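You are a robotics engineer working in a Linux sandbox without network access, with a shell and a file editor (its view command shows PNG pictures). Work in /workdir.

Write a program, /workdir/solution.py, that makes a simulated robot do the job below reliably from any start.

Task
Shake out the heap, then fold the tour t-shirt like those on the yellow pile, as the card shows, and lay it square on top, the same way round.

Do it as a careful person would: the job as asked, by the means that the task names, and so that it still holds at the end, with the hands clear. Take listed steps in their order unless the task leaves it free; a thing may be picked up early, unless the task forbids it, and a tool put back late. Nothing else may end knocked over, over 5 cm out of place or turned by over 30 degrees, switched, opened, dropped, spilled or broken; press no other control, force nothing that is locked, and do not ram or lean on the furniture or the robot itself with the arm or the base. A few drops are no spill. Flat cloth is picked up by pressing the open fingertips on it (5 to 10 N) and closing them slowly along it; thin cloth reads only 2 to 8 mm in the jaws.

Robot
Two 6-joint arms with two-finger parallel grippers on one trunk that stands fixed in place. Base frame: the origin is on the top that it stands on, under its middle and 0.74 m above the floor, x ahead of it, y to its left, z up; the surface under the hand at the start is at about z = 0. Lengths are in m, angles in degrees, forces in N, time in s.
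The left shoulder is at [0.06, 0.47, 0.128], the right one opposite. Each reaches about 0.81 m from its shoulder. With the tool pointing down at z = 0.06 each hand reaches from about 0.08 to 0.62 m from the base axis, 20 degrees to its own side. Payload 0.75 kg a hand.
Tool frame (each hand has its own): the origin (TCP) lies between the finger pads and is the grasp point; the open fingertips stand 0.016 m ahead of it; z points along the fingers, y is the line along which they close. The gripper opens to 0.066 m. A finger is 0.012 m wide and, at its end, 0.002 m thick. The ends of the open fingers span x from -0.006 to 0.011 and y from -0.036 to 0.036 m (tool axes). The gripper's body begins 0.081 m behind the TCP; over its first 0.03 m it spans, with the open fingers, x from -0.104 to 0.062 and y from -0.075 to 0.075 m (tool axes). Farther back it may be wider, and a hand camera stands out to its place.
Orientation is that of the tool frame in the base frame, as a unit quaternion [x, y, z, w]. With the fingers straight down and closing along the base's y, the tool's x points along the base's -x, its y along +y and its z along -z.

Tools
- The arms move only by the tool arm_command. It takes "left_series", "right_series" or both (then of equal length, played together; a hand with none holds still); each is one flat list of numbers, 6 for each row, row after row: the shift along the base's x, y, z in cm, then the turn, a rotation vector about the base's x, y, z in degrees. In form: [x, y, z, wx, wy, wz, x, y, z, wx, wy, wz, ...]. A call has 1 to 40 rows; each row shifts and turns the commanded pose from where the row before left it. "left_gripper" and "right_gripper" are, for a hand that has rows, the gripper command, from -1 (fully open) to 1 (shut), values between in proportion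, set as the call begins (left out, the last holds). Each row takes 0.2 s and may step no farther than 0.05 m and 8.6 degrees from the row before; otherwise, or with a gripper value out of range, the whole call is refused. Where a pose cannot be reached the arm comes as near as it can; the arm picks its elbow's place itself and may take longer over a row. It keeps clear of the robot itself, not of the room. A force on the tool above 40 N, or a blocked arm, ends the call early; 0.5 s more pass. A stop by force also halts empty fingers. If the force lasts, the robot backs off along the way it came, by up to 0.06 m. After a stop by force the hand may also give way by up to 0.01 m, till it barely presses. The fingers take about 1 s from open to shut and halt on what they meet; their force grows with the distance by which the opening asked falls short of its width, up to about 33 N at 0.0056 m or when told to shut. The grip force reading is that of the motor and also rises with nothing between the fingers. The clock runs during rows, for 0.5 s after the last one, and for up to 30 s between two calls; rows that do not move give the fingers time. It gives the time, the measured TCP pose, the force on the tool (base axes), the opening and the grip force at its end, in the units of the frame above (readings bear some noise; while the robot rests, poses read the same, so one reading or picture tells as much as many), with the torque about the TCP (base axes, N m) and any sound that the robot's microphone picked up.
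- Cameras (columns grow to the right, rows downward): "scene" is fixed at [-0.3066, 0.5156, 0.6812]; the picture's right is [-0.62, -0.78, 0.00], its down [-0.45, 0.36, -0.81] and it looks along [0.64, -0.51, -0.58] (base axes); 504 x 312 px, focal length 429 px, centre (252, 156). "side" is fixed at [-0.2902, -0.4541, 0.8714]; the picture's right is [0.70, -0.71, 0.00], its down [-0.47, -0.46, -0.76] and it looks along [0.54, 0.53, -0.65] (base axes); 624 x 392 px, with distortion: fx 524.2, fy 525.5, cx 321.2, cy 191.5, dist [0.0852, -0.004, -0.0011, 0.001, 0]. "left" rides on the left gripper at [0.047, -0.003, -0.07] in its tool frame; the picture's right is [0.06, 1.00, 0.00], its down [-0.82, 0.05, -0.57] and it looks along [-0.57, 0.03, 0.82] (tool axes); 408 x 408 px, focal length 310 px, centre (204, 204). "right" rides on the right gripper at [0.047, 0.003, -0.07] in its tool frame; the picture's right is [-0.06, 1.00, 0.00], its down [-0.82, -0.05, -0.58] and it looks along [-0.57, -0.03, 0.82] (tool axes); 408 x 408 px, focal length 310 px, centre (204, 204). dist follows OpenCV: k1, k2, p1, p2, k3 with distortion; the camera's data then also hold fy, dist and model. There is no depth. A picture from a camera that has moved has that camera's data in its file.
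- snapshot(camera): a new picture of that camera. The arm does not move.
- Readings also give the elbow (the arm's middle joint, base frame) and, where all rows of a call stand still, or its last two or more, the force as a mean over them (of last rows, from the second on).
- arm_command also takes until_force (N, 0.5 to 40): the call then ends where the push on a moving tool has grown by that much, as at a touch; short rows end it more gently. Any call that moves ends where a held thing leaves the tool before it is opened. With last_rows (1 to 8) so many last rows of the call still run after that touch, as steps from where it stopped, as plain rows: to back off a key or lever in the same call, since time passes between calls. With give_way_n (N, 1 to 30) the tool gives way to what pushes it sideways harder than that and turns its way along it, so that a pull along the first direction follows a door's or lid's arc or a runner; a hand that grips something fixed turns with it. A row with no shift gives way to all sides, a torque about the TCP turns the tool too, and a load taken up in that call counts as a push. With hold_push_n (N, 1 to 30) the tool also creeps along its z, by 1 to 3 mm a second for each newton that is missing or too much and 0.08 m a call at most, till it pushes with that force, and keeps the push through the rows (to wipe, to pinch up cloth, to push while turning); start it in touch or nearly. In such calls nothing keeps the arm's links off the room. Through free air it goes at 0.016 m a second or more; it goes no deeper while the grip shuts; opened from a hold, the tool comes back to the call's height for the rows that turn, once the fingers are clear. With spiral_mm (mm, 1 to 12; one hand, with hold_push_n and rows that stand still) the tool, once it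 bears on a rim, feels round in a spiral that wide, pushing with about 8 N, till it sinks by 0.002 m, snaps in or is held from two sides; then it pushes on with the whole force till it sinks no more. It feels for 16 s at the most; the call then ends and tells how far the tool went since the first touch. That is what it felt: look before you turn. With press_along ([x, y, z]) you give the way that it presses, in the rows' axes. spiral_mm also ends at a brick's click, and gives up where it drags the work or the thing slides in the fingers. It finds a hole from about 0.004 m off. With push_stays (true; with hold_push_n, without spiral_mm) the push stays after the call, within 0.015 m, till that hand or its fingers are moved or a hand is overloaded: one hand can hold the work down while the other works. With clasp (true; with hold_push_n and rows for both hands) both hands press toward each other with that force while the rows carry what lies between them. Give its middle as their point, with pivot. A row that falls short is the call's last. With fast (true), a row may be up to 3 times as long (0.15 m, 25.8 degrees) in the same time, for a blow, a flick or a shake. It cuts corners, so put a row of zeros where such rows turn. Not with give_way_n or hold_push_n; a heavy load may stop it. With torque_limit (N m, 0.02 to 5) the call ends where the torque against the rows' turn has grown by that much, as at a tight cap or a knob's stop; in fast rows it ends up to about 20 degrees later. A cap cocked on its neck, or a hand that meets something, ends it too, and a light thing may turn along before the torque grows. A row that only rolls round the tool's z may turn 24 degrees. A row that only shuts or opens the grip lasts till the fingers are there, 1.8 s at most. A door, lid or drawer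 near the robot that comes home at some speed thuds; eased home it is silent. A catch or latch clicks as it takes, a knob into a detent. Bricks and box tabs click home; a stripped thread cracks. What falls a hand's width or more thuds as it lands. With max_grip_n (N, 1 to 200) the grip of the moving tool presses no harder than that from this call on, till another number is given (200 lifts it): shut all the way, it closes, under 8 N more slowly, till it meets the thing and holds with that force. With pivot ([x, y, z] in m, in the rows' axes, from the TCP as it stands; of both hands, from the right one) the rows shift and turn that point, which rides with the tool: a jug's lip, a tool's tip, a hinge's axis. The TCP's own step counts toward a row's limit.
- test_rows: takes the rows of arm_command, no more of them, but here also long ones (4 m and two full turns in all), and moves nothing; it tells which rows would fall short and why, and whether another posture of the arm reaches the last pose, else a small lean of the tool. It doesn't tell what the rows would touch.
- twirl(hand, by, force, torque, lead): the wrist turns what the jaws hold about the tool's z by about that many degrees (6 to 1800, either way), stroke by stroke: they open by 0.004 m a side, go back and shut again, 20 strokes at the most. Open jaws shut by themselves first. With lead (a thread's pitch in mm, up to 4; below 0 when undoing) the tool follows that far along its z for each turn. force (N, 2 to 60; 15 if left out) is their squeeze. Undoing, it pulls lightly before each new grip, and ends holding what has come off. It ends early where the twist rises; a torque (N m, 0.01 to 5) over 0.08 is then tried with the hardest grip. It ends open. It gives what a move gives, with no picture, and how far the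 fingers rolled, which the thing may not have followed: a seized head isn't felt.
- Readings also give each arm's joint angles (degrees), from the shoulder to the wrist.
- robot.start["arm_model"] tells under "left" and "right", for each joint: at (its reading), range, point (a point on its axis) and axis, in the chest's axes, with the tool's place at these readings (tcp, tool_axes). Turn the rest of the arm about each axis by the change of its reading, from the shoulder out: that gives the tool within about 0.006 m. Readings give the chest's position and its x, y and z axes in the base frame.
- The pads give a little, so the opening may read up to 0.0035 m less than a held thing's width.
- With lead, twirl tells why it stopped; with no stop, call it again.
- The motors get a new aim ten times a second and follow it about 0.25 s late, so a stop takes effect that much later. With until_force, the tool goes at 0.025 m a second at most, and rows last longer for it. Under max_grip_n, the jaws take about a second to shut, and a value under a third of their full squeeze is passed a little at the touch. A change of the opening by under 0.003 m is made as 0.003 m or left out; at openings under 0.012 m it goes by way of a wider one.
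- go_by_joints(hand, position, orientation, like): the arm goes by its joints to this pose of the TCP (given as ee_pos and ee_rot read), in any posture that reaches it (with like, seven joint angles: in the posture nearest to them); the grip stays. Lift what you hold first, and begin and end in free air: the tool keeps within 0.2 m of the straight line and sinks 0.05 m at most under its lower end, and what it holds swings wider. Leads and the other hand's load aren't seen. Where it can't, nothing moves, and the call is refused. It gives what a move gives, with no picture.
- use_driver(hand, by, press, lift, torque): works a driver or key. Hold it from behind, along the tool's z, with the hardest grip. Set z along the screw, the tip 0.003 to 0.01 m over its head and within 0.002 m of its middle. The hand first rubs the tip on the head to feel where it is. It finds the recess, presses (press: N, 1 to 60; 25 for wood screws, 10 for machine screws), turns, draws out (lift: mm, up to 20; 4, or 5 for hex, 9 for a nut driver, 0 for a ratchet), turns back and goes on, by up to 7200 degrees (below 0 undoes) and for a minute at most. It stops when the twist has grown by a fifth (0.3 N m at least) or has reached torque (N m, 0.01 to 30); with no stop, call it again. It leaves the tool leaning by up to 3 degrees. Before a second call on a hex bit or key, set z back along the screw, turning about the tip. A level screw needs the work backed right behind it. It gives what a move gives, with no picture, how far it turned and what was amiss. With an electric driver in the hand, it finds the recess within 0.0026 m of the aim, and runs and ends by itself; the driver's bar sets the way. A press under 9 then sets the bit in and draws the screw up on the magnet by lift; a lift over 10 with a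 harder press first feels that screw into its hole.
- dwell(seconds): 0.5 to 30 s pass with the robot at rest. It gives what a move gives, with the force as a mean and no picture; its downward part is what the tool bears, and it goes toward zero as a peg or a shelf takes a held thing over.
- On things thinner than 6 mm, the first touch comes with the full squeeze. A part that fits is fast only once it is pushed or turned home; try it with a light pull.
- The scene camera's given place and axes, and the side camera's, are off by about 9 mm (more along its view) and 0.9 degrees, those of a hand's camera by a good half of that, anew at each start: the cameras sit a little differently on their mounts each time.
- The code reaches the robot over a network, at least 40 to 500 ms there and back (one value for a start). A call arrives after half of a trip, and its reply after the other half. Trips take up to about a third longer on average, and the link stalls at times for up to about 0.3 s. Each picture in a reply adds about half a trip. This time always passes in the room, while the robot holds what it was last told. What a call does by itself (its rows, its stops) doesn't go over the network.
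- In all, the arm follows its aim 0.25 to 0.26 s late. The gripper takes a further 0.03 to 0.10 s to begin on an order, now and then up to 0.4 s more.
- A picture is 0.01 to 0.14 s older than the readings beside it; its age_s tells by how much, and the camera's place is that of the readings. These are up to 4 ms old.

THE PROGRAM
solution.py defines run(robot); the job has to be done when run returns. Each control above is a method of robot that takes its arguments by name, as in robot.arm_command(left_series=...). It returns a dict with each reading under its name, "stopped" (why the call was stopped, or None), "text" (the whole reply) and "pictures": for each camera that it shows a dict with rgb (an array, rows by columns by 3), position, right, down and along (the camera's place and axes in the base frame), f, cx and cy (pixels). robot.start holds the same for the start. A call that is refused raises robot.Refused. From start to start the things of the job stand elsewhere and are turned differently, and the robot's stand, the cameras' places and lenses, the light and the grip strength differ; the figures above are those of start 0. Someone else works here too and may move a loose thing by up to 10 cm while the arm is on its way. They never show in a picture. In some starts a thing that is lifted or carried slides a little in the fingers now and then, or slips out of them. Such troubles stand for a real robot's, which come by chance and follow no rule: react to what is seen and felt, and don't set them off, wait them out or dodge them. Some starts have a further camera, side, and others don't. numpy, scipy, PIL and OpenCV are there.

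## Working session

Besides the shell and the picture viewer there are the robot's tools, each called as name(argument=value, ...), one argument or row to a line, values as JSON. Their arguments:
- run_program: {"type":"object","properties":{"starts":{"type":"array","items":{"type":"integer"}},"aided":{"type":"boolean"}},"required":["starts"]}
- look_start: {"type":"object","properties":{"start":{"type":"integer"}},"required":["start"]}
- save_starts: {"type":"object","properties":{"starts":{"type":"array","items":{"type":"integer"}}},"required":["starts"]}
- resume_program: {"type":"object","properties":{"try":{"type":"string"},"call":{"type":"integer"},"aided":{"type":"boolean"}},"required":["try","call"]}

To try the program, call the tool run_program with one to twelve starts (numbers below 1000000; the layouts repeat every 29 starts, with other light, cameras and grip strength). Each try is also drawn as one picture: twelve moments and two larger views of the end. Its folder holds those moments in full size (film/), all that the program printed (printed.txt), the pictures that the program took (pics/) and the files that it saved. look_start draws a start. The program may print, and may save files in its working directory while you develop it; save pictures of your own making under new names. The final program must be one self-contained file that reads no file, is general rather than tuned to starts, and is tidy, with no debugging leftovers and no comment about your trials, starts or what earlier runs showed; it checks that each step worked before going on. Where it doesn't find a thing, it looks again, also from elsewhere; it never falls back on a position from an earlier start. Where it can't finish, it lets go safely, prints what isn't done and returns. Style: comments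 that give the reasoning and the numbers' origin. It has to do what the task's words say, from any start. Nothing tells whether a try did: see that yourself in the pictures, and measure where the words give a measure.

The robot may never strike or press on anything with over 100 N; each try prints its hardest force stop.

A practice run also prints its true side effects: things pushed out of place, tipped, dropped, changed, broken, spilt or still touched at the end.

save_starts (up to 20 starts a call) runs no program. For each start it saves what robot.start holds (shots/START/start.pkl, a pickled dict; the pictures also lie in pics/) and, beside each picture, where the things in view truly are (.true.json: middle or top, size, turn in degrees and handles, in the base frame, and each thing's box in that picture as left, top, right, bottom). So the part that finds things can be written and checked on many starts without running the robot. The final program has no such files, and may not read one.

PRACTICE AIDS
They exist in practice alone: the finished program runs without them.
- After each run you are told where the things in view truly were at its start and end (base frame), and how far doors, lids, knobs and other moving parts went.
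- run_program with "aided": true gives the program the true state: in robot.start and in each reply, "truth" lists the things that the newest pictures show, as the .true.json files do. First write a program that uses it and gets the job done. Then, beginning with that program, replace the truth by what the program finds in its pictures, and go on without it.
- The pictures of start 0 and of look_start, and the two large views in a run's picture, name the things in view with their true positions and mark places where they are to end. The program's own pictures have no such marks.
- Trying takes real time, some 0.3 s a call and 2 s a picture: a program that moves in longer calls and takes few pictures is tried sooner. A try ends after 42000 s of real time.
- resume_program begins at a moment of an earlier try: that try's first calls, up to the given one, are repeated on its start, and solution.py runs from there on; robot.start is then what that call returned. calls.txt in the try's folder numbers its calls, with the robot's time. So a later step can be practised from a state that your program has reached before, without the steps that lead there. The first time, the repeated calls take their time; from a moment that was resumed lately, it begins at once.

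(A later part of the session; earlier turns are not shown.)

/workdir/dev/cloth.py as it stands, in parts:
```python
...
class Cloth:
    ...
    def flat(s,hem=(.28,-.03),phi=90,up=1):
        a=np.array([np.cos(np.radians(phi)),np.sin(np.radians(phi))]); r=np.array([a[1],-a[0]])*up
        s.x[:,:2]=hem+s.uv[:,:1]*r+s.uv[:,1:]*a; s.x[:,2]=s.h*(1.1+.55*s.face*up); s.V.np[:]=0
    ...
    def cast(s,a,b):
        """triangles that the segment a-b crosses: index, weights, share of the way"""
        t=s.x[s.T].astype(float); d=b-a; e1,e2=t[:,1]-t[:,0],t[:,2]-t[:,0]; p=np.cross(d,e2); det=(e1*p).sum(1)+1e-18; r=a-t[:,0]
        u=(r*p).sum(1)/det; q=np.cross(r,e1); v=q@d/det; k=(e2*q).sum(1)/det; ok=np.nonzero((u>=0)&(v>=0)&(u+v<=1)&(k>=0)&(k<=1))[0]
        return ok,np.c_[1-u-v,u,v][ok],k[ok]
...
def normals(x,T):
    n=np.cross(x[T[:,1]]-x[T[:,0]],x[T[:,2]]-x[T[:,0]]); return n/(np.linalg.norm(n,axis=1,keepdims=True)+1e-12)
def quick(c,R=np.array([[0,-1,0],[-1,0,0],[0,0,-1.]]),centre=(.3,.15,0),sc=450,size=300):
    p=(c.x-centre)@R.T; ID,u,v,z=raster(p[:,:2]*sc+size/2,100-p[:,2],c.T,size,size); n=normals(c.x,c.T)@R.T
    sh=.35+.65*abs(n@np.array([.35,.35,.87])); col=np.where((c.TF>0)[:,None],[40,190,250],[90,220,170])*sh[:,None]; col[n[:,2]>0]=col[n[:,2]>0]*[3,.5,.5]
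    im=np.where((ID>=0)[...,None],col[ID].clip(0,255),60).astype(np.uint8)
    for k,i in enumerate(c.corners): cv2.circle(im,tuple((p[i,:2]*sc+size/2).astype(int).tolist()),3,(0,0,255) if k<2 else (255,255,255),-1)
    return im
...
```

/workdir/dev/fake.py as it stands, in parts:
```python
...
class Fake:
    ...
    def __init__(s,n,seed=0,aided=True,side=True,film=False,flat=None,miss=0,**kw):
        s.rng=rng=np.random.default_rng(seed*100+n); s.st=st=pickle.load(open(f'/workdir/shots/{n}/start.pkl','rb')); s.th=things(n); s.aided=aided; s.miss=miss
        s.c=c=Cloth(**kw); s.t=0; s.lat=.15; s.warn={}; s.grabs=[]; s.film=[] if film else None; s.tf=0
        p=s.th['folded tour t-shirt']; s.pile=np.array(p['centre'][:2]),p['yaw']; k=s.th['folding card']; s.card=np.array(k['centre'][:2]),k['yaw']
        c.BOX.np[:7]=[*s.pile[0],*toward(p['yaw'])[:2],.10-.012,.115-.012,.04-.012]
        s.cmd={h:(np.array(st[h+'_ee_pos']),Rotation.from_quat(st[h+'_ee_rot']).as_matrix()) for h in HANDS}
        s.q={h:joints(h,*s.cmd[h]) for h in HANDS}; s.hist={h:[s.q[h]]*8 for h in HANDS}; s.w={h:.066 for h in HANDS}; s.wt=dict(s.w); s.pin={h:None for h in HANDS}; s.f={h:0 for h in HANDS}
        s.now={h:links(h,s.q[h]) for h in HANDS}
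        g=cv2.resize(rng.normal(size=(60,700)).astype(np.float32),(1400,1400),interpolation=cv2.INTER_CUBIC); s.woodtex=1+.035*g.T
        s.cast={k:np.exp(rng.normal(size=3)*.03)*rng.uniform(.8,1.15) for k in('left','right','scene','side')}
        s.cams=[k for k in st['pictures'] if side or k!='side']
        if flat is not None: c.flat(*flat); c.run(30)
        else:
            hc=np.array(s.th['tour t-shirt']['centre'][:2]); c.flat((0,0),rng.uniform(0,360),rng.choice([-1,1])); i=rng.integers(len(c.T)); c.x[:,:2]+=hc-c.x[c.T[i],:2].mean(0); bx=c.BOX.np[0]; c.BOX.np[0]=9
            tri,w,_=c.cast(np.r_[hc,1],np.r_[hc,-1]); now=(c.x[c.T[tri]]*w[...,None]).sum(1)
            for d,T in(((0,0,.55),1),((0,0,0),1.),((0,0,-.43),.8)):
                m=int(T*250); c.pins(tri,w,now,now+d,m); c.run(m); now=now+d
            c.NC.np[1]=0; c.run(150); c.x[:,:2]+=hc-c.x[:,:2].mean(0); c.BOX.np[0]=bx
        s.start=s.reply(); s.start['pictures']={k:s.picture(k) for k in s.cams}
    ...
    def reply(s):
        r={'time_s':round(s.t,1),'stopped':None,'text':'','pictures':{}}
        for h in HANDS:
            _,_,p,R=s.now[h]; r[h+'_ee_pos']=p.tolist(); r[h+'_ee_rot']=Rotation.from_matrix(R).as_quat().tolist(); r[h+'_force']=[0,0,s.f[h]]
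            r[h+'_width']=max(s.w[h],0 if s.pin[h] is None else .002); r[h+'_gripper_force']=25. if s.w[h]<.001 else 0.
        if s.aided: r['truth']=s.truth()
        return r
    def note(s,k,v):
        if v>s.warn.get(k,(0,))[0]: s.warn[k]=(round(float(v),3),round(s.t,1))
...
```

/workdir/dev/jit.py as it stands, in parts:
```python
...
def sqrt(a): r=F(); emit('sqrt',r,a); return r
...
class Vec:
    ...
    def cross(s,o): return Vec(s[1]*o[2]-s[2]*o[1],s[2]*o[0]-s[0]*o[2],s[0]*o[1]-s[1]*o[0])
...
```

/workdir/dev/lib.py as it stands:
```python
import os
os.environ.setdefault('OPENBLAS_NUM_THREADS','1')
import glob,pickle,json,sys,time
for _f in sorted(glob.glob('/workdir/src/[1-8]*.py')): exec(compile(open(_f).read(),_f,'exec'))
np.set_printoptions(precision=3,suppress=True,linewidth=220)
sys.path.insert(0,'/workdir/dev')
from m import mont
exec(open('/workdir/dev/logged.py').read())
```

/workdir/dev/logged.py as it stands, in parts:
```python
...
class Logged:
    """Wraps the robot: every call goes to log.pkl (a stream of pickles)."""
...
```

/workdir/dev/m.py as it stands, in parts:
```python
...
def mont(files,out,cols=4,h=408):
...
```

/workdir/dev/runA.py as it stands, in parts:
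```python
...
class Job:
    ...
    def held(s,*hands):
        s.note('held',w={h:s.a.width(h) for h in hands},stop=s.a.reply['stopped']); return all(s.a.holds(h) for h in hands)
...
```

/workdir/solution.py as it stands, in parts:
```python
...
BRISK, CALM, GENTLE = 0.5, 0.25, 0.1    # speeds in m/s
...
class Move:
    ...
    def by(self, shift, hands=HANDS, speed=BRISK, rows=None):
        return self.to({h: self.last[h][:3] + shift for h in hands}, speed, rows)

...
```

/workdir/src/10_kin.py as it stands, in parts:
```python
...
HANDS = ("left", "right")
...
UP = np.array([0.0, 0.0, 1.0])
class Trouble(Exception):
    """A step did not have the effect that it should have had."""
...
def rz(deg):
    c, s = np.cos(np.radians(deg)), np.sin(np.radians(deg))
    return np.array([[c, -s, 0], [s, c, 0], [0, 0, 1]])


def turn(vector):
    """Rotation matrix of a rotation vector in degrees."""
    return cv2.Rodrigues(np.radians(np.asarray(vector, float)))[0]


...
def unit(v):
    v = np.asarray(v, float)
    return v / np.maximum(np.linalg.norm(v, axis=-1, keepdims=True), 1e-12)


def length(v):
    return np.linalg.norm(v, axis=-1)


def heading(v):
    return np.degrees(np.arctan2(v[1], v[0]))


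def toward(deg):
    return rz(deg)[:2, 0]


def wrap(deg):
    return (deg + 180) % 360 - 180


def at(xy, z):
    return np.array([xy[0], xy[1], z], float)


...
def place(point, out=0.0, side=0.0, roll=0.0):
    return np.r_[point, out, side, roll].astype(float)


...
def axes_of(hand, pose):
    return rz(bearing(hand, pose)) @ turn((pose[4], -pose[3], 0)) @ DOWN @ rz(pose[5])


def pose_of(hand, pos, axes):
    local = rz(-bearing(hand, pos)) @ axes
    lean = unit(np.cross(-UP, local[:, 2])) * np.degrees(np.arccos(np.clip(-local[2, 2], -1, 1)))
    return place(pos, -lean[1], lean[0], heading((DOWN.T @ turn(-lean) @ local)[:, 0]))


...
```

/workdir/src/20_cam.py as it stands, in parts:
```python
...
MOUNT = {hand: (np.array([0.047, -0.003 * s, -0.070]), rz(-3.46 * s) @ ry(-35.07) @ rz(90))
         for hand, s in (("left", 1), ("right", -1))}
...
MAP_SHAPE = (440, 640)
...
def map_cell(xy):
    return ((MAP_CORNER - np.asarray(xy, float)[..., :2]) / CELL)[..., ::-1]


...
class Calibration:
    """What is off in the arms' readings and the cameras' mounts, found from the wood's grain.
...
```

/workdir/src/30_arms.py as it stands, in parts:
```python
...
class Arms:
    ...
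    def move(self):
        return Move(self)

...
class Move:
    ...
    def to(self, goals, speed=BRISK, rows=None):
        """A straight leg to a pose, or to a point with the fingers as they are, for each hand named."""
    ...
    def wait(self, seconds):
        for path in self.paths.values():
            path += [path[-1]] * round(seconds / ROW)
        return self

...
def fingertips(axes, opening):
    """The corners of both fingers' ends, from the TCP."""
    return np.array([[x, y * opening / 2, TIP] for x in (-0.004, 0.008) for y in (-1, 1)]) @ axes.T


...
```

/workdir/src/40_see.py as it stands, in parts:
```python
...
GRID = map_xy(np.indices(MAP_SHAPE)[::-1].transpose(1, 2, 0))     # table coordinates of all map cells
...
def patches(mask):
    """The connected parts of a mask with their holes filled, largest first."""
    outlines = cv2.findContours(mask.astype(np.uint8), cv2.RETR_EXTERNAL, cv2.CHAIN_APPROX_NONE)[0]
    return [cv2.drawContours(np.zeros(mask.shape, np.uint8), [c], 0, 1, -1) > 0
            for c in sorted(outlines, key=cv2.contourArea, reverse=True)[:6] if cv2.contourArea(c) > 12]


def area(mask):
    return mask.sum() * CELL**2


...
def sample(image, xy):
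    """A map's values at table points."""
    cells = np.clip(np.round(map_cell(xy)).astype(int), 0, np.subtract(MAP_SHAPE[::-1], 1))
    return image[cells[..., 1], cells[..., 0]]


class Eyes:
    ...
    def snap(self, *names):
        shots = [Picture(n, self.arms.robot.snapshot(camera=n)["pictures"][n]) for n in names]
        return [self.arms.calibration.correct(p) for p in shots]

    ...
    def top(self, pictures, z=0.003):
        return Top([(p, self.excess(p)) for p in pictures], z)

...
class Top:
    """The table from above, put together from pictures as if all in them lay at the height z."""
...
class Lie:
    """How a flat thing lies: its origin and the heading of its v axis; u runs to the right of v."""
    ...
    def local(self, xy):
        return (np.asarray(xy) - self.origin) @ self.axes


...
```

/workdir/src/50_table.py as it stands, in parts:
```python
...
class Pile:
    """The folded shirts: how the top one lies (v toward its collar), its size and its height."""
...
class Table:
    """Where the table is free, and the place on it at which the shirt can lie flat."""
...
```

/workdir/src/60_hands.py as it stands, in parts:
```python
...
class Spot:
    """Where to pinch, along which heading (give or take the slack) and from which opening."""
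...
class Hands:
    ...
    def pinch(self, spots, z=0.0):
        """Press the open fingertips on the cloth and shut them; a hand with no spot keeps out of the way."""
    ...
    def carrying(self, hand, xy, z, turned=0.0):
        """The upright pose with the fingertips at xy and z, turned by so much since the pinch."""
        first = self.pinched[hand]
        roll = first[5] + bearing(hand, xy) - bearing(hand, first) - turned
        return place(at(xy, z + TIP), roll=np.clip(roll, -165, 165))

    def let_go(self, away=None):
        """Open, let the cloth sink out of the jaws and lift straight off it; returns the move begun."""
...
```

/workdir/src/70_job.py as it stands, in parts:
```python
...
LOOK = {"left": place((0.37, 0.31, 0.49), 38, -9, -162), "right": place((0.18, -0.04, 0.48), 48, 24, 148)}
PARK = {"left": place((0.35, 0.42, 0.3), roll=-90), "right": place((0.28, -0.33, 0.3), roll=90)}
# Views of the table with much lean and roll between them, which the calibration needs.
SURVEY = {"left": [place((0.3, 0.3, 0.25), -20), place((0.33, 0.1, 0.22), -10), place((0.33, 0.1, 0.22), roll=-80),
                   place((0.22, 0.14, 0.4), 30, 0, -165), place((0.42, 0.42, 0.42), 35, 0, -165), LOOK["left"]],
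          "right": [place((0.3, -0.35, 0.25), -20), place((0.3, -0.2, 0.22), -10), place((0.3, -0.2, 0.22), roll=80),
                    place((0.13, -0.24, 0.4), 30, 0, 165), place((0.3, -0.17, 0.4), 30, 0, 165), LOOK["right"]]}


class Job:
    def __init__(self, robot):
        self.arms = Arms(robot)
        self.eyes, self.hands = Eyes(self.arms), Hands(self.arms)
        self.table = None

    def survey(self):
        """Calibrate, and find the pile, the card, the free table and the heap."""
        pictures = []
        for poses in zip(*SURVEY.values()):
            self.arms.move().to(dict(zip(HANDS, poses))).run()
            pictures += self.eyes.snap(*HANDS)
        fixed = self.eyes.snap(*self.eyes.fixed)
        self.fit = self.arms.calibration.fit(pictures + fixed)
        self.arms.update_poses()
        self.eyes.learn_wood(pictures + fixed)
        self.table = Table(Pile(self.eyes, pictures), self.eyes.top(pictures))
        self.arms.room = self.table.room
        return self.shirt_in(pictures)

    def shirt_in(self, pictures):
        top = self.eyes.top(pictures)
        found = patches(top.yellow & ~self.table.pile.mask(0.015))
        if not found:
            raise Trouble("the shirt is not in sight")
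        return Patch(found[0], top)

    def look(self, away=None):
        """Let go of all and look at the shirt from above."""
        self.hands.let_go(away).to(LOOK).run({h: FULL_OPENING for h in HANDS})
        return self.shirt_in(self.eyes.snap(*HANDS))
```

View /workdir/view/a.jpg

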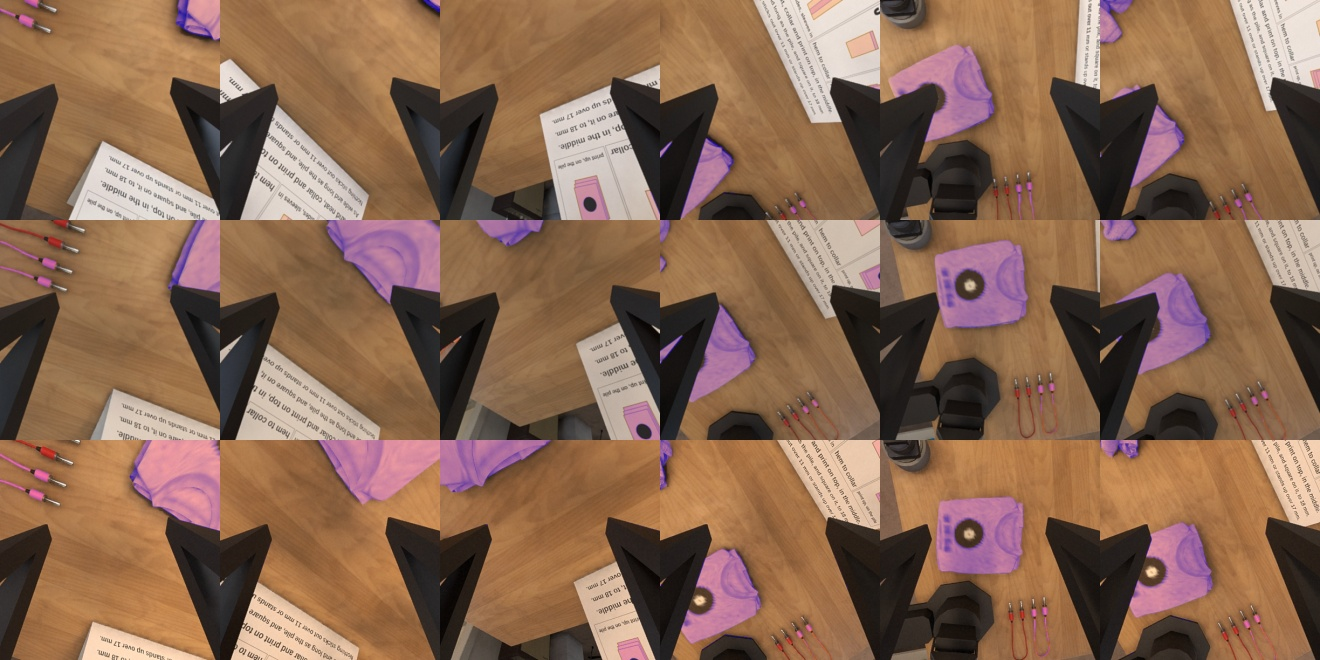

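```bash
cd /workdir; cat >> src/30_arms.py <<'E'


def viewing(hand, point, target, roll):
    """The pose at point, near the roll given, that shows the target just clear of the fingertips."""
    offset, camera = MOUNT[hand]
    axes = axes_of(hand, place(point, roll=roll))
    for _ in range(3):
        sight = unit(target - point - axes @ offset)
        axes = turn(np.degrees(np.cross(axes @ camera @ unit((0, -0.2, 1)), sight))) @ axes
    pose = pose_of(hand, point, axes)
    pose[5] = roll
    return pose
E
python3 - <<'E'
s=open('/workdir/src/70_job.py').read()
a=s.index("# Views of the table with"); b=s.index("class Job:")
s=s[:a]+'''# Views of the table with much lean and roll between them, which the calibration needs.
SURVEY = {"left": [place((0.3, 0.3, 0.25), -20), place((0.33, 0.1, 0.22), -10), place((0.33, 0.1, 0.22), roll=-80),
                   place((0.2, 0.2, 0.42), 30, 0, -165), place((0.45, 0.44, 0.42), 35, 0, -165), LOOK["left"]],
          "right": [place((0.3, -0.35, 0.25), -20), place((0.3, -0.2, 0.22), -10), place((0.3, -0.2, 0.22), roll=80),
                    place((0.33, -0.17, 0.42), 30, 0, 165), place((0.1, -0.22, 0.42), 30, 0, 165), LOOK["right"]]}


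'''+s[b:]
a=s.index("        self.table = Table(Pile"); b=s.index("    def shirt_in")
s=s[:a]+'''        top = self.eyes.top(pictures)
        # The pile covers more of the table than the heap does, and shows its print.
        places = [GRID[mask].mean(axis=0) for mask in patches(top.yellow) if area(mask) > 0.015]
        self.table = Table(self.find_pile(places), top)
        self.arms.room = self.table.room
        return self.shirt_in(pictures)

    def find_pile(self, places):
        """Look at each place from two sides, and from two more if need be."""
        for xy in places:
            pictures = []
            for shift in ((0.08, 0.02), (-0.06, 0.0), (0.02, 0.08), (0.06, -0.06)):
                self.arms.move().to({"right": viewing("right", at(xy + shift, 0.38), at(xy, 0.04), 160)}).run()
                pictures += self.eyes.snap("right")
                try:
                    return Pile(self.eyes, pictures)
                except Trouble:
                    continue
        raise Trouble("the pile is not found")

'''+s[b:]
open('/workdir/src/70_job.py','w').write(s)
s=open('/workdir/dev/fake.py').read()
s=s.replace("r={'time_s':round(s.t,1),'stopped':None,'text':'','pictures':{}}","r={'time_s':round(s.t,1),'stopped':None,'text':'','pictures':{},'left_joint angles':[0]*7,'right_joint angles':[0]*7}")
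open('/workdir/dev/fake.py','w').write(s)
E
cat > dev/goS.py <<'E'
def run(robot):
    import traceback
    cv2.setNumThreads(1)
    R=Logged(robot)
    try:
        J=Job(R); J.survey(); p=J.table.pile
        R.note('cal',fit=J.fit,errors=J.arms.calibration.errors,wood=J.eyes.wood)
        R.note('pile',origin=p.lie.origin,way=p.lie.way,size=(p.width,p.length,p.height),layout=(J.table.layout.origin,J.table.layout.way),truth=R.truth)
        for pose in J.arms.pose,:
            for lean in (0,8,16,24):
              for gap in (.2,.18,.16,.14):
                pass
    except Exception: R.note('error',text=traceback.format_exc())
E
cat > dev/t1.py <<'E'
from fake import *
Calibration.fit=lambda s,P:(0,0)
ims=[]
for n in (0,28,21,11,8,18,3,1):
    F=Fake(n,flat=None); J=Job(F); t0=time.process_time(); sh=J.survey(); T=J.table; p=T.pile; L0=Lie(F.pile[0],F.pile[1]+90)
    print(n,'t %.1f'%F.t,'h %.4f w %.3f l %.3f'%(p.height,p.width,p.length),'off',L0.local(p.lie.origin)*1e3,'%.1f'%wrap(p.lie.way-L0.way),'layout',T.layout.origin,T.layout.way,'%.3f'%sample(T.space,T.layout.place(SHIRT.points)).min(),'cpu %.1f'%(time.process_time()-t0),F.warn)
    im=sh.top.rgb[...,::-1].astype(np.uint8).copy(); im[T.space<0]//=2; cv2.polylines(im,[map_cell(T.layout.place(SHIRT.corners)).astype(np.int32)],1,(255,255,255)); ims.append(im[:,40:560])
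mont(ims,'/workdir/view/a.jpg',4,300)
E
cd dev; python3 t1.py
```

```text
0 t 14.0 h 0.0401 w 0.199 l 0.231 off [0.037 0.39 ] -0.2 layout [ 0.265 -0.065] 90 0.028 cpu 1.5 {}
28 t 13.8 h 0.0398 w 0.199 l 0.232 off [ 0.058 -0.011] 0.1 layout [ 0.29  -0.045] 90 0.018 cpu 2.6 {}
21 t 14.2 h 0.0400 w 0.199 l 0.231 off [-0.025  0.013] -0.0 layout [ 0.305 -0.065] 90 0.041 cpu 1.5 {}
11 t 14.0 h 0.0400 w 0.199 l 0.231 off [0.042 0.033] 0.0 layout [ 0.31 -0.05] 90 0.026 cpu 1.7 {}
8 t 14.0 h 0.0398 w 0.199 l 0.231 off [ 0.093 -0.023] 0.0 layout [ 0.27  -0.065] 94 0.026 cpu 2.6 {}
18 t 14.0 h 0.0396 w 0.199 l 0.231 off [ 0.071 -0.02 ] -0.1 layout [ 0.27  -0.065] 90 0.028 cpu 2.0 {}
3 t 14.0 h 0.0402 w 0.199 l 0.231 off [-0.098  0.044] 0.0 layout [ 0.265 -0.085] 90 0.042 cpu 1.6 {}
1 t 14.0 h 0.0396 w 0.199 l 0.231 off [0.04  0.048] -0.0 layout [ 0.26  -0.065] 90 0.024 cpu 1.3 {}
```

View /workdir/view/a.jpg

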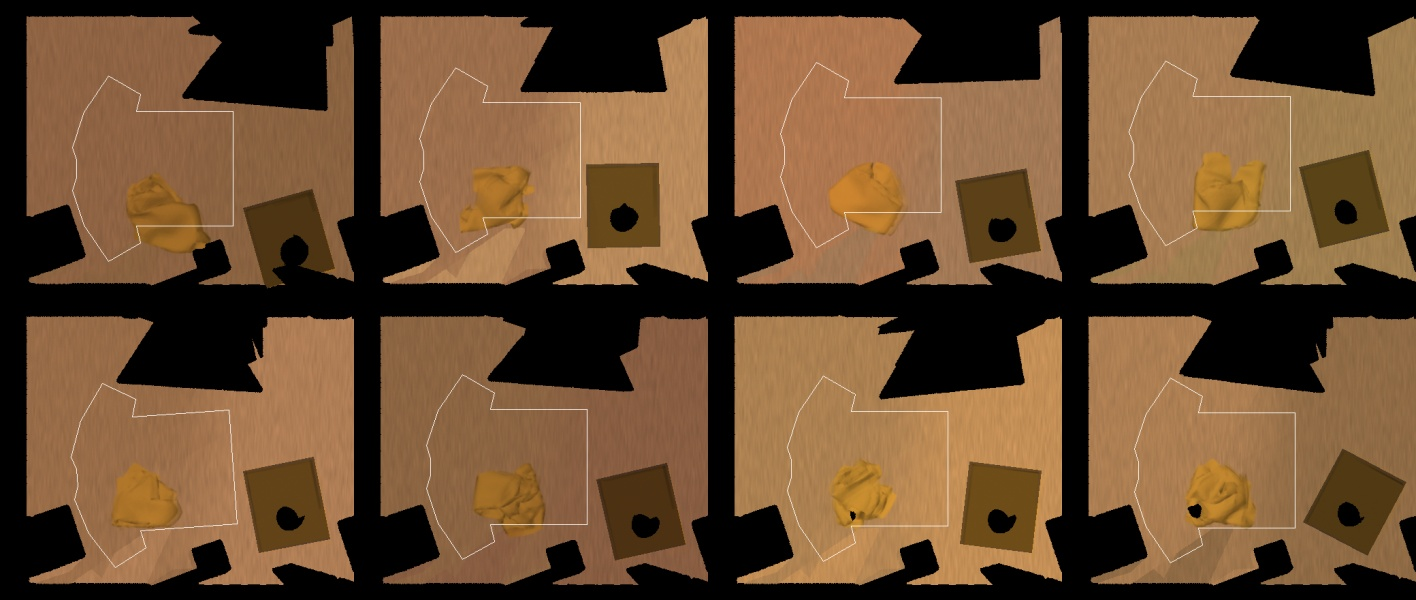

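```bash
cd /workdir/dev; cat > ex.py <<'E'
"""Experiment helpers on the stand-in."""
from fake import *
from cloth import quick
import traceback,multiprocessing as mp
Calibration.fit=lambda s,P:(0,0)
def flatness(c):
    """rms and max miss of the sheet from its best rigid flat place; face (+1 print up)"""
    x=c.x.astype(float); best=None
    for up in (1,-1):
        u=c.uv*[up,1]; w=np.ones(c.N)
        for _ in range(8):
            mu,mx=np.average(u,0,w),np.average(x[:,:2],0,w); H=((u-mu)*w[:,None]).T@(x[:,:2]-mx); a=np.degrees(np.arctan2(H[0,1]-H[1,0],H[0,0]+H[1,1]))
            L=Lie(mx-rz(a)[:2,:2]@mu,a+90); d=length(L.place(u)-x[:,:2]); w=1/(1+(d/.01)**2)
        if best is None or w.sum()>best[0]: best=(w.sum(),(d>.015).mean(),d.max(),up,L)
    return best[1:]
def shot(F,txt,size=230):
    im=quick(F.c,centre=(.27,.15,0),sc=size*1.35,size=size); cv2.putText(im,txt,(2,12),0,.42,(255,255,255),1); return im
def fastjob(F,cls=None):
    """A job with the table known without a survey."""
    J=(cls or Job)(F); J.eyes.wood={k:np.log((122*F.cast[k][1]+6)/(80*F.cast[k][2]+6)) for k in F.cast}
    p=Pile.__new__(Pile); p.lie=Lie(F.pile[0],F.pile[1]+90); p.width,p.length,p.height=.205,.23,.04; p.label=at(p.lie.place((0,-.032)),.04)
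    T=Top.__new__(Top); T.yellow=np.zeros(MAP_SHAPE,bool); x,y=GRID[...,0],GRID[...,1]; q=(GRID-F.card[0])@rz(F.card[1])[:2,:2]
    T.seen=(x>-.08)&(x<.72)&(y<.55)&(length(GRID)>.047)&(length(GRID-[.06,.47])>.1)&~((abs(q[...,0])<.21)&(q[...,1]>-.0965))
    J.table=Table(p,T); J.arms.room=J.table.room; return J
def pool(fn,args,cols,size=230,out='a'):
    def show(r): mont([i for o in r for i in o],'/workdir/view/%s.jpg'%out,cols,size)
    with mp.Pool(2,maxtasksperchild=4) as p: r=p.map(fn,args,1)
    show(r); return r
E
cat > e1.py <<'E'
from ex import *
OUT={'H':-45,'S':13}
def key(lie,kind,side,inset):
    uv=(HEM if kind=='H' else SLEEVE)-toward(OUT[kind])*inset; d=toward(OUT[kind])*[side,1]
    return lie.place(uv*[side,1]),heading(lie.axes@d)
def one(a):
    n,V=a; V={**dict(side=1,frm=1,h=.5,sr=(.13,-.04),th=90,shakes=2,extra=0,speed=.35,prof=[(.1,.8),(.5,.42),(.9,.1)]),**V}
    F=Fake(n,flat=((.27,-.05),90,1)); J=fastjob(F); L=J.table.layout; F.c.flat(L.origin,L.way,1); F.c.run(20); H=J.hands; A=J.arms
    try:
        K={'right':'H','left':'S'}; g={h:key(L,K[h],V['frm'],.02) for h in HANDS}; e={h:key(L,K[h],V['side'],.02) for h in HANDS}
        H.pinch({h:Spot(g[h][0],g[h][1]+90,.05,45) for h in HANDS}); span=length(g['left'][0]-g['right'][0])+V['extra']; h0=heading(g['left'][0]-g['right'][0]); h1=heading(e['left'][0]-e['right'][0])
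        s={'right':np.array(V['sr'])}; s['left']=s['right']+span*toward(V['th']); c0=(s['left']+s['right'])/2; c1=(e['left'][0]+e['right'][0])/2
        def both(k,z):
            th=V['th']+(h1-V['th'])*k; return {h:H.carrying(h,c0+(c1-c0)*k+q*span/2*toward(th),z,th-h0) for h,q in(('left',1),('right',-1))}
        m=A.move().by(UP*.07,speed=CALM).to(both(.4,V['h']*.7)).to(both(0,V['h']))
        for i in range(V['shakes']): m.by(-UP*.1,rows=1).by(UP*.1,rows=1)
        m.wait(.6).run(); 
        im=quick(F.c,R=np.array([[0,-1,0],[0,0,-1],[1.,0,0]]),centre=(.3,.15,.28),sc=310,size=230); m=A.move()
        for k,z in V['prof']: m.to(both(k,z*V['h']),V['speed'])
        m.to(both(1,.012),CALM).run(); H.let_go().run({h:.066 for h in HANDS}); f=flatness(F.c)
        print(a,'%.2f %.3f'%f[:2],F.warn,flush=True); return [im,shot(F,'%.2f %.3f'%f[:2])]
    except Exception: traceback.print_exc(); return [shot(F,'err')]*2
pool(one,eval(sys.argv[1]),6)
E
time python3 e1.py "[(1,dict(frm=f,**v)) for f in (1,-1) for v in (dict(),dict(sr=(.12,-.03),th=100,h=.46),dict(sr=(.15,-.02),th=80),dict(side=-1,sr=(.42,.02),th=70),dict(side=-1,sr=(.44,.05),th=90),dict(side=-1,sr=(.44,.05),th=105))]"
```

```text
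(1, {'frm': 1}) 0.09 0.119 {}
(1, {'frm': 1, 'sr': (0.12, -0.03), 'th': 100, 'h': 0.46}) 0.06 0.102 {}
(1, {'frm': 1, 'sr': (0.15, -0.02), 'th': 80}) 0.32 0.107 {}
(1, {'frm': 1, 'side': -1, 'sr': (0.42, 0.02), 'th': 70}) 0.54 0.133 {}
(1, {'frm': 1, 'side': -1, 'sr': (0.44, 0.05), 'th': 90}) 0.31 0.155 {}
(1, {'frm': 1, 'side': -1, 'sr': (0.44, 0.05), 'th': 105}) 0.12 0.182 {}
(1, {'frm': -1}) 0.08 0.135 {'overstretch': (0.015, 12.5)}
(1, {'frm': -1, 'sr': (0.12, -0.03), 'th': 100, 'h': 0.46}) 0.05 0.108 {'overstretch': (0.015, 12.3)}
(1, {'frm': -1, 'sr': (0.15, -0.02), 'th': 80}) 0.36 0.153 {'overstretch': (0.015, 11.5)}
(1, {'frm': -1, 'side': -1, 'sr': (0.42, 0.02), 'th': 70}) 0.03 0.136 {'overstretch': (0.015, 11.9)}
(1, {'frm': -1, 'side': -1, 'sr': (0.44, 0.05), 'th': 90}) 0.23 0.151 {'overstretch': (0.015, 12.5)}
(1, {'frm': -1, 'side': -1, 'sr': (0.44, 0.05), 'th': 105}) 0.18 0.119 {'overstretch': (0.015, 12.1)}
real	0m20.604s
user	0m39.789s
sys	0m0.496s
```

View /workdir/view/a.jpg

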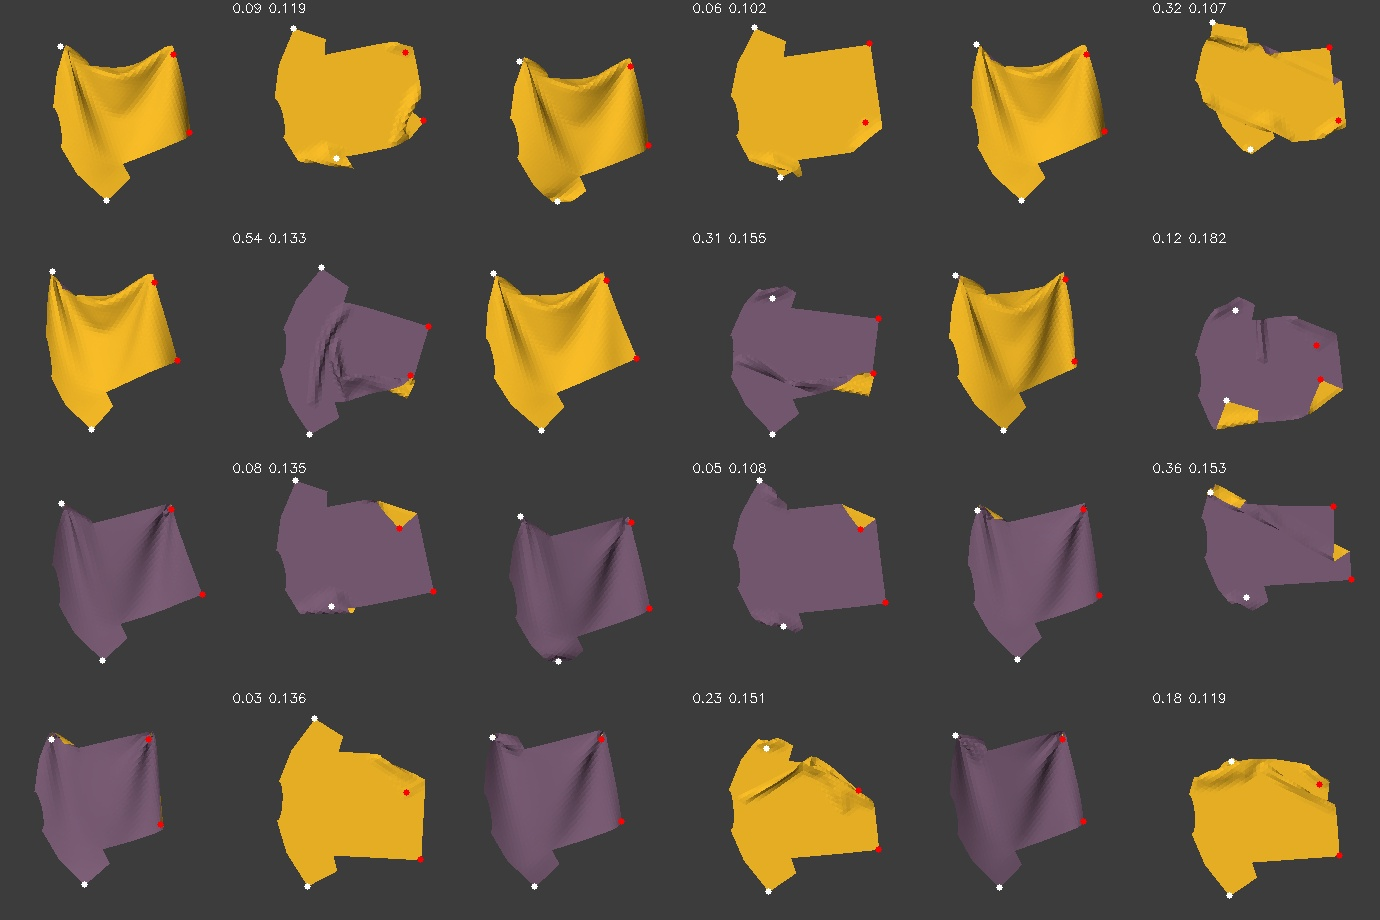

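```bash
cd /workdir/dev; cat >> ex.py <<'E'
import copy
def freeze(F,J):
    c=F.c; memo={id(c):c,id(F.st):F.st,id(F.woodtex):F.woodtex,id(J.table):J.table,id(J.arms.room):J.arms.room,id(F.start):F.start}
    return copy.deepcopy((F,J),memo),c.x.copy(),c.V.np.copy(),c.BOX.np.copy(),c.PR.np.copy()
def thaw(S):
    (F,J),x,v,b,p=S; (F,J),*_=freeze(F,J); F.c.x[:]=x; F.c.V.np[:]=v; F.c.BOX.np[:]=b; F.c.PR.np[:]=p; F.c.nb=0; return F,J
def params(F,rng):
    F.c.PR.np[:5]=9.81*rng.uniform(.012,.018)**3,rng.uniform(.35,.7),rng.uniform(.35,.8),np.exp(rng.uniform(np.log(.4),np.log(5))),rng.uniform(.015,.06)
OUT={'H':-45,'S':13}
def key(lie,kind,side,inset):
    uv=(HEM if kind=='H' else SLEEVE)-toward(OUT[kind])*inset; d=toward(OUT[kind])*[side,1]
    return lie.place(uv*[side,1]),heading(lie.axes@d)
def es(fn,x0,sig,gens,pop,reps,tag):
    """fn((x,seed)) -> cost"""
    rng=np.random.default_rng(1); x=np.array(x0,float); s=np.array(sig,float); s0=s.copy()
    with mp.Pool(2) as p:
        for g in range(gens):
            Z=rng.normal(size=(pop//2,len(x))); Z=np.vstack([Z,-Z,0*Z[:1]]); X=x+Z*s
            C=np.reshape(p.map(fn,[(y,g*reps+r) for y in X for r in range(reps)],reps),(len(X),reps)).mean(1); k=np.argsort(C)[:pop//3]; w=np.log(len(k)+.5)-np.log(np.arange(1,len(k)+1)); w/=w.sum()
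            x=x+(w@Z[k])*s; s=np.maximum(s*np.sqrt(.8+.2*(w@Z[k]**2)),.25*s0)
            print(g,'mean %.3f med %.3f best %.3f'%(C[-1],np.median(C),C.min()),x.round(3).tolist(),flush=True)
E
sed -i 's/s.c=c=Cloth(\*\*kw)/s.c=c=kw.get("cloth") or Cloth(**kw)/' fake.py
cat > o1.py <<'E'
from ex import *
SIDE=int(sys.argv[1]); S={}; C=None; LAY=[0,1,2,3,8,11,21,28,4,5,6,18]
def hang(k):
    global C
    if k not in S:
        rng=np.random.default_rng(k); C=C or Cloth(); C.NC.np[1]=0; F=Fake(LAY[k%12],flat=((.27,-.05),90,1),cloth=C); F.check=lambda:0; F.aided=False; J=fastjob(F); L=J.table.layout; C.flat(L.origin,L.way,1); C.run(20); params(F,rng); H=J.hands; frm=(-1)**(k//2)
        K={'right':'H','left':'S'}; g={h:key(L,K[h],frm,.018) for h in HANDS}; e={h:key(L,K[h],SIDE,.018)[0] for h in HANDS}
        H.pinch({h:Spot(g[h][0]+rng.normal(size=2)*.003,g[h][1]+90,.045,45) for h in HANDS}); J.h0=heading(g['left'][0]-g['right'][0]); J.e=e; J.span=length(e['left']-e['right'])
        m=J.arms.move().by(UP*.07,speed=CALM).to(both(J,(.28,.15),88,.3)).to(both(J,(.32 if SIDE>0 else .25,.15),88,.5))
        for i in range(2): m.by(-UP*.1,rows=1).by(UP*.1,rows=1)
        m.wait(.6).run(); S[k]=freeze(F,J)
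    return thaw(S[k])
def both(J,c,th,z,extra=0,tilt=0): return {h:J.hands.carrying(h,np.array(c)+q*(J.span+extra)/2*toward(th),z+q*tilt/2,th-J.h0) for h,q in(('left',1),('right',-1))}
def lay(J,x):
    x1,y1,th1,z1,T1,k2,z2,T2,k3,z3,T3,T4,tilt,extra,ka,ky,zend=x; e=J.e; c4=(e['left']+e['right'])/2; th4=heading(e['left']-e['right']); c0=(.32 if SIDE>0 else .25,.15)
    a=np.array([x1,y1,th1]); b=np.r_[c4,th4]; mix=lambda k:a+(b-a)*np.r_[k,np.clip(k+ky*k*(1-k),-.2,1.2),np.clip(k+ka*k*(1-k),-.2,1.2)]
    W=np.array([[*c0,88,.5,0],[*a,z1,tilt],[*mix(k2),z2,tilt*.7],[*mix(k3),z3,tilt*.3],[*b,np.clip(zend,.012,.1),0]]); W[:,3]=np.clip(W[:,3],.012,.56); T=np.r_[0,np.cumsum(np.maximum([T1,T2,T3,T4],.2))]; m=J.arms.move()
    for t in np.arange(.2,T[-1]+.19,.2):
        w=[np.interp(t,T,col) for col in W.T]; m.to(both(J,w[:2],w[2],w[3],np.clip(extra,-.03,.012)*min(t/T[1],1),w[4]),rows=1)
    m.to(both(J,b[:2],b[2],.012,np.clip(extra,-.03,.012)),rows=1).run()
def cost(F,J):
    c=F.c; fr,mx,up,L=flatness(c); x=c.x.astype(float); u=c.uv*[up,1]; d=length(L.place(u)-x[:,:2]); held=np.minimum(length(u-HEM*[SIDE,1]),length(u-SLEEVE*[SIDE,1]))<.05
    n=normals(x,c.T)[:,2]*up; under=((n<0)&(x[c.T,2].mean(1)<.006)&~held[c.T[:,0]]).mean()
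    return np.sqrt(np.minimum(d[~held],.06).mean()/.06)+.25*np.minimum(length(J.table.layout.place(u)-x[:,:2]),.1).mean()/.1+np.sqrt(under)
def fn(a):
    F,J=hang(a[1]%24); lay(J,a[0]); return cost(F,J)
X0={1:[.08,.16,108,.48,.6,.2,.42,.4,.65,.18,.6,.6,0,0,0,0,.04],-1:[.5,.2,80,.5,.6,.2,.42,.4,.65,.18,.6,.6,0,0,0,0,.04]}[SIDE]
if len(sys.argv)==2: es(fn,X0,[.025,.025,7,.03,.15,.1,.04,.12,.1,.04,.15,.15,.03,.006,.5,.5,.015],20,18,3,'')
else:
    def one(k):
        F,J=hang(k); lay(J,eval(sys.argv[2])); c=cost(F,J); J.hands.let_go().run({h:.066 for h in HANDS}); return [shot(F,'%d %.2f'%(k,c))]
    pool(one,range(24),8,170)
E
(python3 o1.py 1 > /tmp/o1p.txt 2>&1; python3 o1.py -1 > /tmp/o1m.txt 2>&1) & sleep 420; cat /tmp/o1p.txt
```

```text
0 mean 0.801 med 0.801 best 0.548 [0.079, 0.149, 111.638, 0.5, 0.574, 0.066, 0.419, 0.495, 0.653, 0.184, 0.635, 0.618, -0.003, -0.002, 0.143, 0.147, 0.041]
1 mean 0.697 med 0.697 best 0.384 [0.071, 0.135, 115.725, 0.478, 0.653, -0.036, 0.399, 0.575, 0.578, 0.171, 0.644, 0.68, 0.001, 0.003, 0.391, -0.026, 0.044]
2 mean 0.430 med 0.467 best 0.313 [0.051, 0.123, 110.526, 0.459, 0.665, -0.078, 0.395, 0.468, 0.549, 0.177, 0.671, 0.667, 0.03, 0.001, 0.513, -0.319, 0.05]
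3 mean 0.322 med 0.382 best 0.256 [0.059, 0.127, 106.223, 0.463, 0.569, -0.034, 0.379, 0.368, 0.597, 0.16, 0.621, 0.62, 0.061, -0.004, 0.466, -0.13, 0.049]
4 mean 0.520 med 0.454 best 0.260 [0.054, 0.125, 102.373, 0.471, 0.574, -0.079, 0.379, 0.414, 0.59, 0.158, 0.585, 0.563, 0.06, -0.006, 0.562, 0.097, 0.055]
5 mean 0.205 med 0.286 best 0.188 [0.044, 0.126, 97.325, 0.49, 0.673, -0.113, 0.366, 0.476, 0.674, 0.159, 0.71, 0.593, 0.086, -0.005, 1.031, 0.155, 0.046]
6 mean 0.367 med 0.367 best 0.251 [0.026, 0.112, 93.92, 0.495, 0.617, -0.114, 0.355, 0.418, 0.676, 0.137, 0.629, 0.603, 0.039, -0.005, 0.799, 0.125, 0.038]
7 mean 0.268 med 0.289 best 0.250 [0.019, 0.121, 94.212, 0.537, 0.717, -0.108, 0.367, 0.351, 0.635, 0.117, 0.669, 0.541, 0.035, -0.006, 1.183, -0.086, 0.039]
8 mean 0.263 med 0.315 best 0.253 [0.011, 0.123, 98.561, 0.543, 0.722, -0.025, 0.345, 0.184, 0.612, 0.093, 0.519, 0.588, 0.069, -0.004, 1.171, 0.247, 0.035]
9 mean 0.218 med 0.264 best 0.205 [0.011, 0.12, 93.858, 0.525, 0.766, -0.087, 0.325, 0.196, 0.67, 0.083, 0.548, 0.53, 0.075, -0.004, 1.648, 0.525, 0.041]
10 mean 0.242 med 0.302 best 0.228 [0.018, 0.121, 97.232, 0.516, 0.782, -0.104, 0.336, 0.238, 0.601, 0.11, 0.654, 0.524, 0.088, -0.001, 1.495, 0.249, 0.04]
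```

```bash
sleep 560; tail -n 9 /tmp/o1p.txt; cat /tmp/o1m.txt
```

```text
11 mean 0.246 med 0.274 best 0.228 [0.009, 0.121, 100.446, 0.537, 0.866, -0.087, 0.331, 0.281, 0.611, 0.104, 0.674, 0.488, 0.081, -0.004, 1.552, 0.184, 0.048]
12 mean 0.322 med 0.338 best 0.242 [0.01, 0.114, 96.245, 0.517, 0.901, -0.051, 0.331, 0.393, 0.57, 0.124, 0.761, 0.493, 0.051, -0.002, 1.54, -0.022, 0.045]
13 mean 0.204 med 0.237 best 0.175 [0.012, 0.12, 93.703, 0.499, 0.89, -0.044, 0.33, 0.387, 0.567, 0.142, 0.869, 0.528, 0.089, -0.004, 1.65, 0.143, 0.043]
14 mean 0.404 med 0.364 best 0.226 [0.01, 0.126, 93.333, 0.507, 0.865, -0.091, 0.317, 0.376, 0.594, 0.157, 0.931, 0.539, 0.079, -0.004, 1.408, 0.284, 0.042]
15 mean 0.219 med 0.261 best 0.213 [0.009, 0.137, 95.19, 0.52, 0.843, -0.054, 0.308, 0.376, 0.539, 0.135, 0.909, 0.57, 0.075, -0.003, 1.442, 0.206, 0.039]
16 mean 0.256 med 0.324 best 0.229 [0.004, 0.132, 96.317, 0.508, 0.819, -0.023, 0.329, 0.395, 0.51, 0.118, 0.797, 0.588, 0.077, -0.006, 1.337, 0.132, 0.044]
17 mean 0.209 med 0.222 best 0.192 [-0.006, 0.134, 92.184, 0.507, 0.834, -0.001, 0.329, 0.445, 0.528, 0.105, 0.787, 0.57, 0.042, -0.003, 1.646, 0.081, 0.053]
18 mean 0.242 med 0.270 best 0.223 [-0.021, 0.138, 93.909, 0.488, 0.796, 0.037, 0.342, 0.526, 0.525, 0.094, 0.813, 0.634, 0.046, -0.004, 1.534, 0.086, 0.062]
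19 mean 0.243 med 0.251 best 0.223 [-0.007, 0.137, 96.131, 0.499, 0.818, -0.025, 0.354, 0.544, 0.538, 0.11, 0.888, 0.577, 0.056, -0.007, 1.635, 0.098, 0.062]
0 mean 0.784 med 0.784 best 0.448 [0.515, 0.199, 81.506, 0.499, 0.71, 0.084, 0.411, 0.54, 0.702, 0.191, 0.611, 0.651, 0.007, -0.003, 0.248, 0.125, 0.03]
1 mean 0.414 med 0.547 best 0.301 [0.511, 0.197, 87.798, 0.47, 0.781, -0.003, 0.407, 0.645, 0.697, 0.181, 0.632, 0.731, 0.021, 0.001, 0.317, 0.078, 0.031]
2 mean 0.341 med 0.481 best 0.341 [0.52, 0.193, 88.254, 0.474, 0.709, -0.008, 0.403, 0.575, 0.717, 0.164, 0.658, 0.697, 0.034, -0.002, 0.302, 0.385, 0.033]
3 mean 0.382 med 0.514 best 0.355 [0.524, 0.198, 88.201, 0.474, 0.709, -0.021, 0.401, 0.543, 0.593, 0.162, 0.675, 0.667, 0.045, 0.0, 0.313, 0.175, 0.022]
4 mean 0.266 med 0.368 best 0.266 [0.537, 0.204, 92.188, 0.46, 0.658, -0.018, 0.411, 0.561, 0.59, 0.183, 0.71, 0.67, 0.046, 0.003, 0.37, 0.363, 0.023]
5 mean 0.245 med 0.304 best 0.227 [0.554, 0.203, 97.456, 0.481, 0.585, -0.073, 0.398, 0.581, 0.579, 0.183, 0.695, 0.667, 0.055, -0.001, 0.346, 0.482, 0.021]
6 mean 0.194 med 0.241 best 0.189 [0.538, 0.215, 98.517, 0.475, 0.611, -0.116, 0.397, 0.63, 0.588, 0.202, 0.697, 0.626, 0.054, -0.001, 0.304, 0.264, 0.016]
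```

```bash
sleep 420; tail -n 8 /tmp/o1m.txt
```

```text
11 mean 0.225 med 0.328 best 0.225 [0.523, 0.209, 97.294, 0.483, 0.613, -0.052, 0.365, 0.608, 0.541, 0.173, 0.724, 0.759, 0.07, -0.003, 0.225, -0.535, 0.017]
12 mean 0.421 med 0.371 best 0.263 [0.529, 0.205, 94.963, 0.48, 0.626, -0.032, 0.369, 0.686, 0.509, 0.206, 0.766, 0.839, 0.062, -0.002, 0.282, -0.532, 0.017]
13 mean 0.239 med 0.259 best 0.201 [0.524, 0.21, 96.251, 0.478, 0.679, -0.079, 0.366, 0.745, 0.464, 0.187, 0.75, 0.854, 0.062, 0.001, 0.622, -0.6, 0.022]
14 mean 0.209 med 0.209 best 0.194 [0.531, 0.208, 93.928, 0.483, 0.677, -0.086, 0.359, 0.787, 0.487, 0.205, 0.713, 0.852, 0.078, -0.0, 0.788, -0.697, 0.027]
15 mean 0.238 med 0.272 best 0.222 [0.543, 0.225, 95.903, 0.484, 0.622, -0.085, 0.363, 0.84, 0.53, 0.21, 0.783, 0.833, 0.07, -0.001, 0.92, -0.743, 0.032]
16 mean 0.364 med 0.364 best 0.246 [0.542, 0.224, 94.585, 0.479, 0.57, -0.052, 0.362, 0.774, 0.569, 0.208, 0.821, 0.838, 0.065, -0.003, 0.992, -0.668, 0.037]
17 mean 0.313 med 0.331 best 0.246 [0.543, 0.223, 95.239, 0.484, 0.5, -0.012, 0.357, 0.76, 0.576, 0.214, 0.816, 0.806, 0.063, -0.001, 0.836, -0.613, 0.034]
18 mean 0.232 med 0.256 best 0.225 [0.537, 0.218, 93.45, 0.485, 0.493, 0.02, 0.353, 0.747, 0.587, 0.224, 0.787, 0.777, 0.069, -0.001, 1.183, -0.554, 0.034]
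```

```bash
cd /workdir/dev; tail -n 2 /tmp/o1m.txt; pgrep -af o1.py; ls /workdir/src; python3 o1.py 1 "[0.01,0.13,95,0.505,0.83,-0.03,0.33,0.42,0.54,0.12,0.84,0.56,0.065,-0.004,1.5,0.1,0.048]"; cp ../view/a.jpg /tmp/p.jpg; python3 o1.py -1 "[0.535,0.215,95,0.483,0.6,-0.05,0.362,0.76,0.55,0.21,0.78,0.82,0.066,-0.001,0.8,-0.6,0.028]"; python3 -c "
import cv2,numpy as np
cv2.imwrite('/workdir/view/a.jpg',np.vstack([cv2.imread('/tmp/p.jpg'),cv2.imread('/workdir/view/a.jpg')]))"
```

```text
18 mean 0.232 med 0.256 best 0.225 [0.537, 0.218, 93.45, 0.485, 0.493, 0.02, 0.353, 0.747, 0.587, 0.224, 0.787, 0.777, 0.069, -0.001, 1.183, -0.554, 0.034]
19 mean 0.334 med 0.250 best 0.220 [0.541, 0.223, 90.407, 0.491, 0.441, 0.015, 0.354, 0.681, 0.546, 0.219, 0.804, 0.751, 0.058, -0.001, 1.245, -0.438, 0.029]
10_kin.py
20_cam.py
30_arms.py
40_see.py
50_table.py
60_hands.py
70_job.py
```

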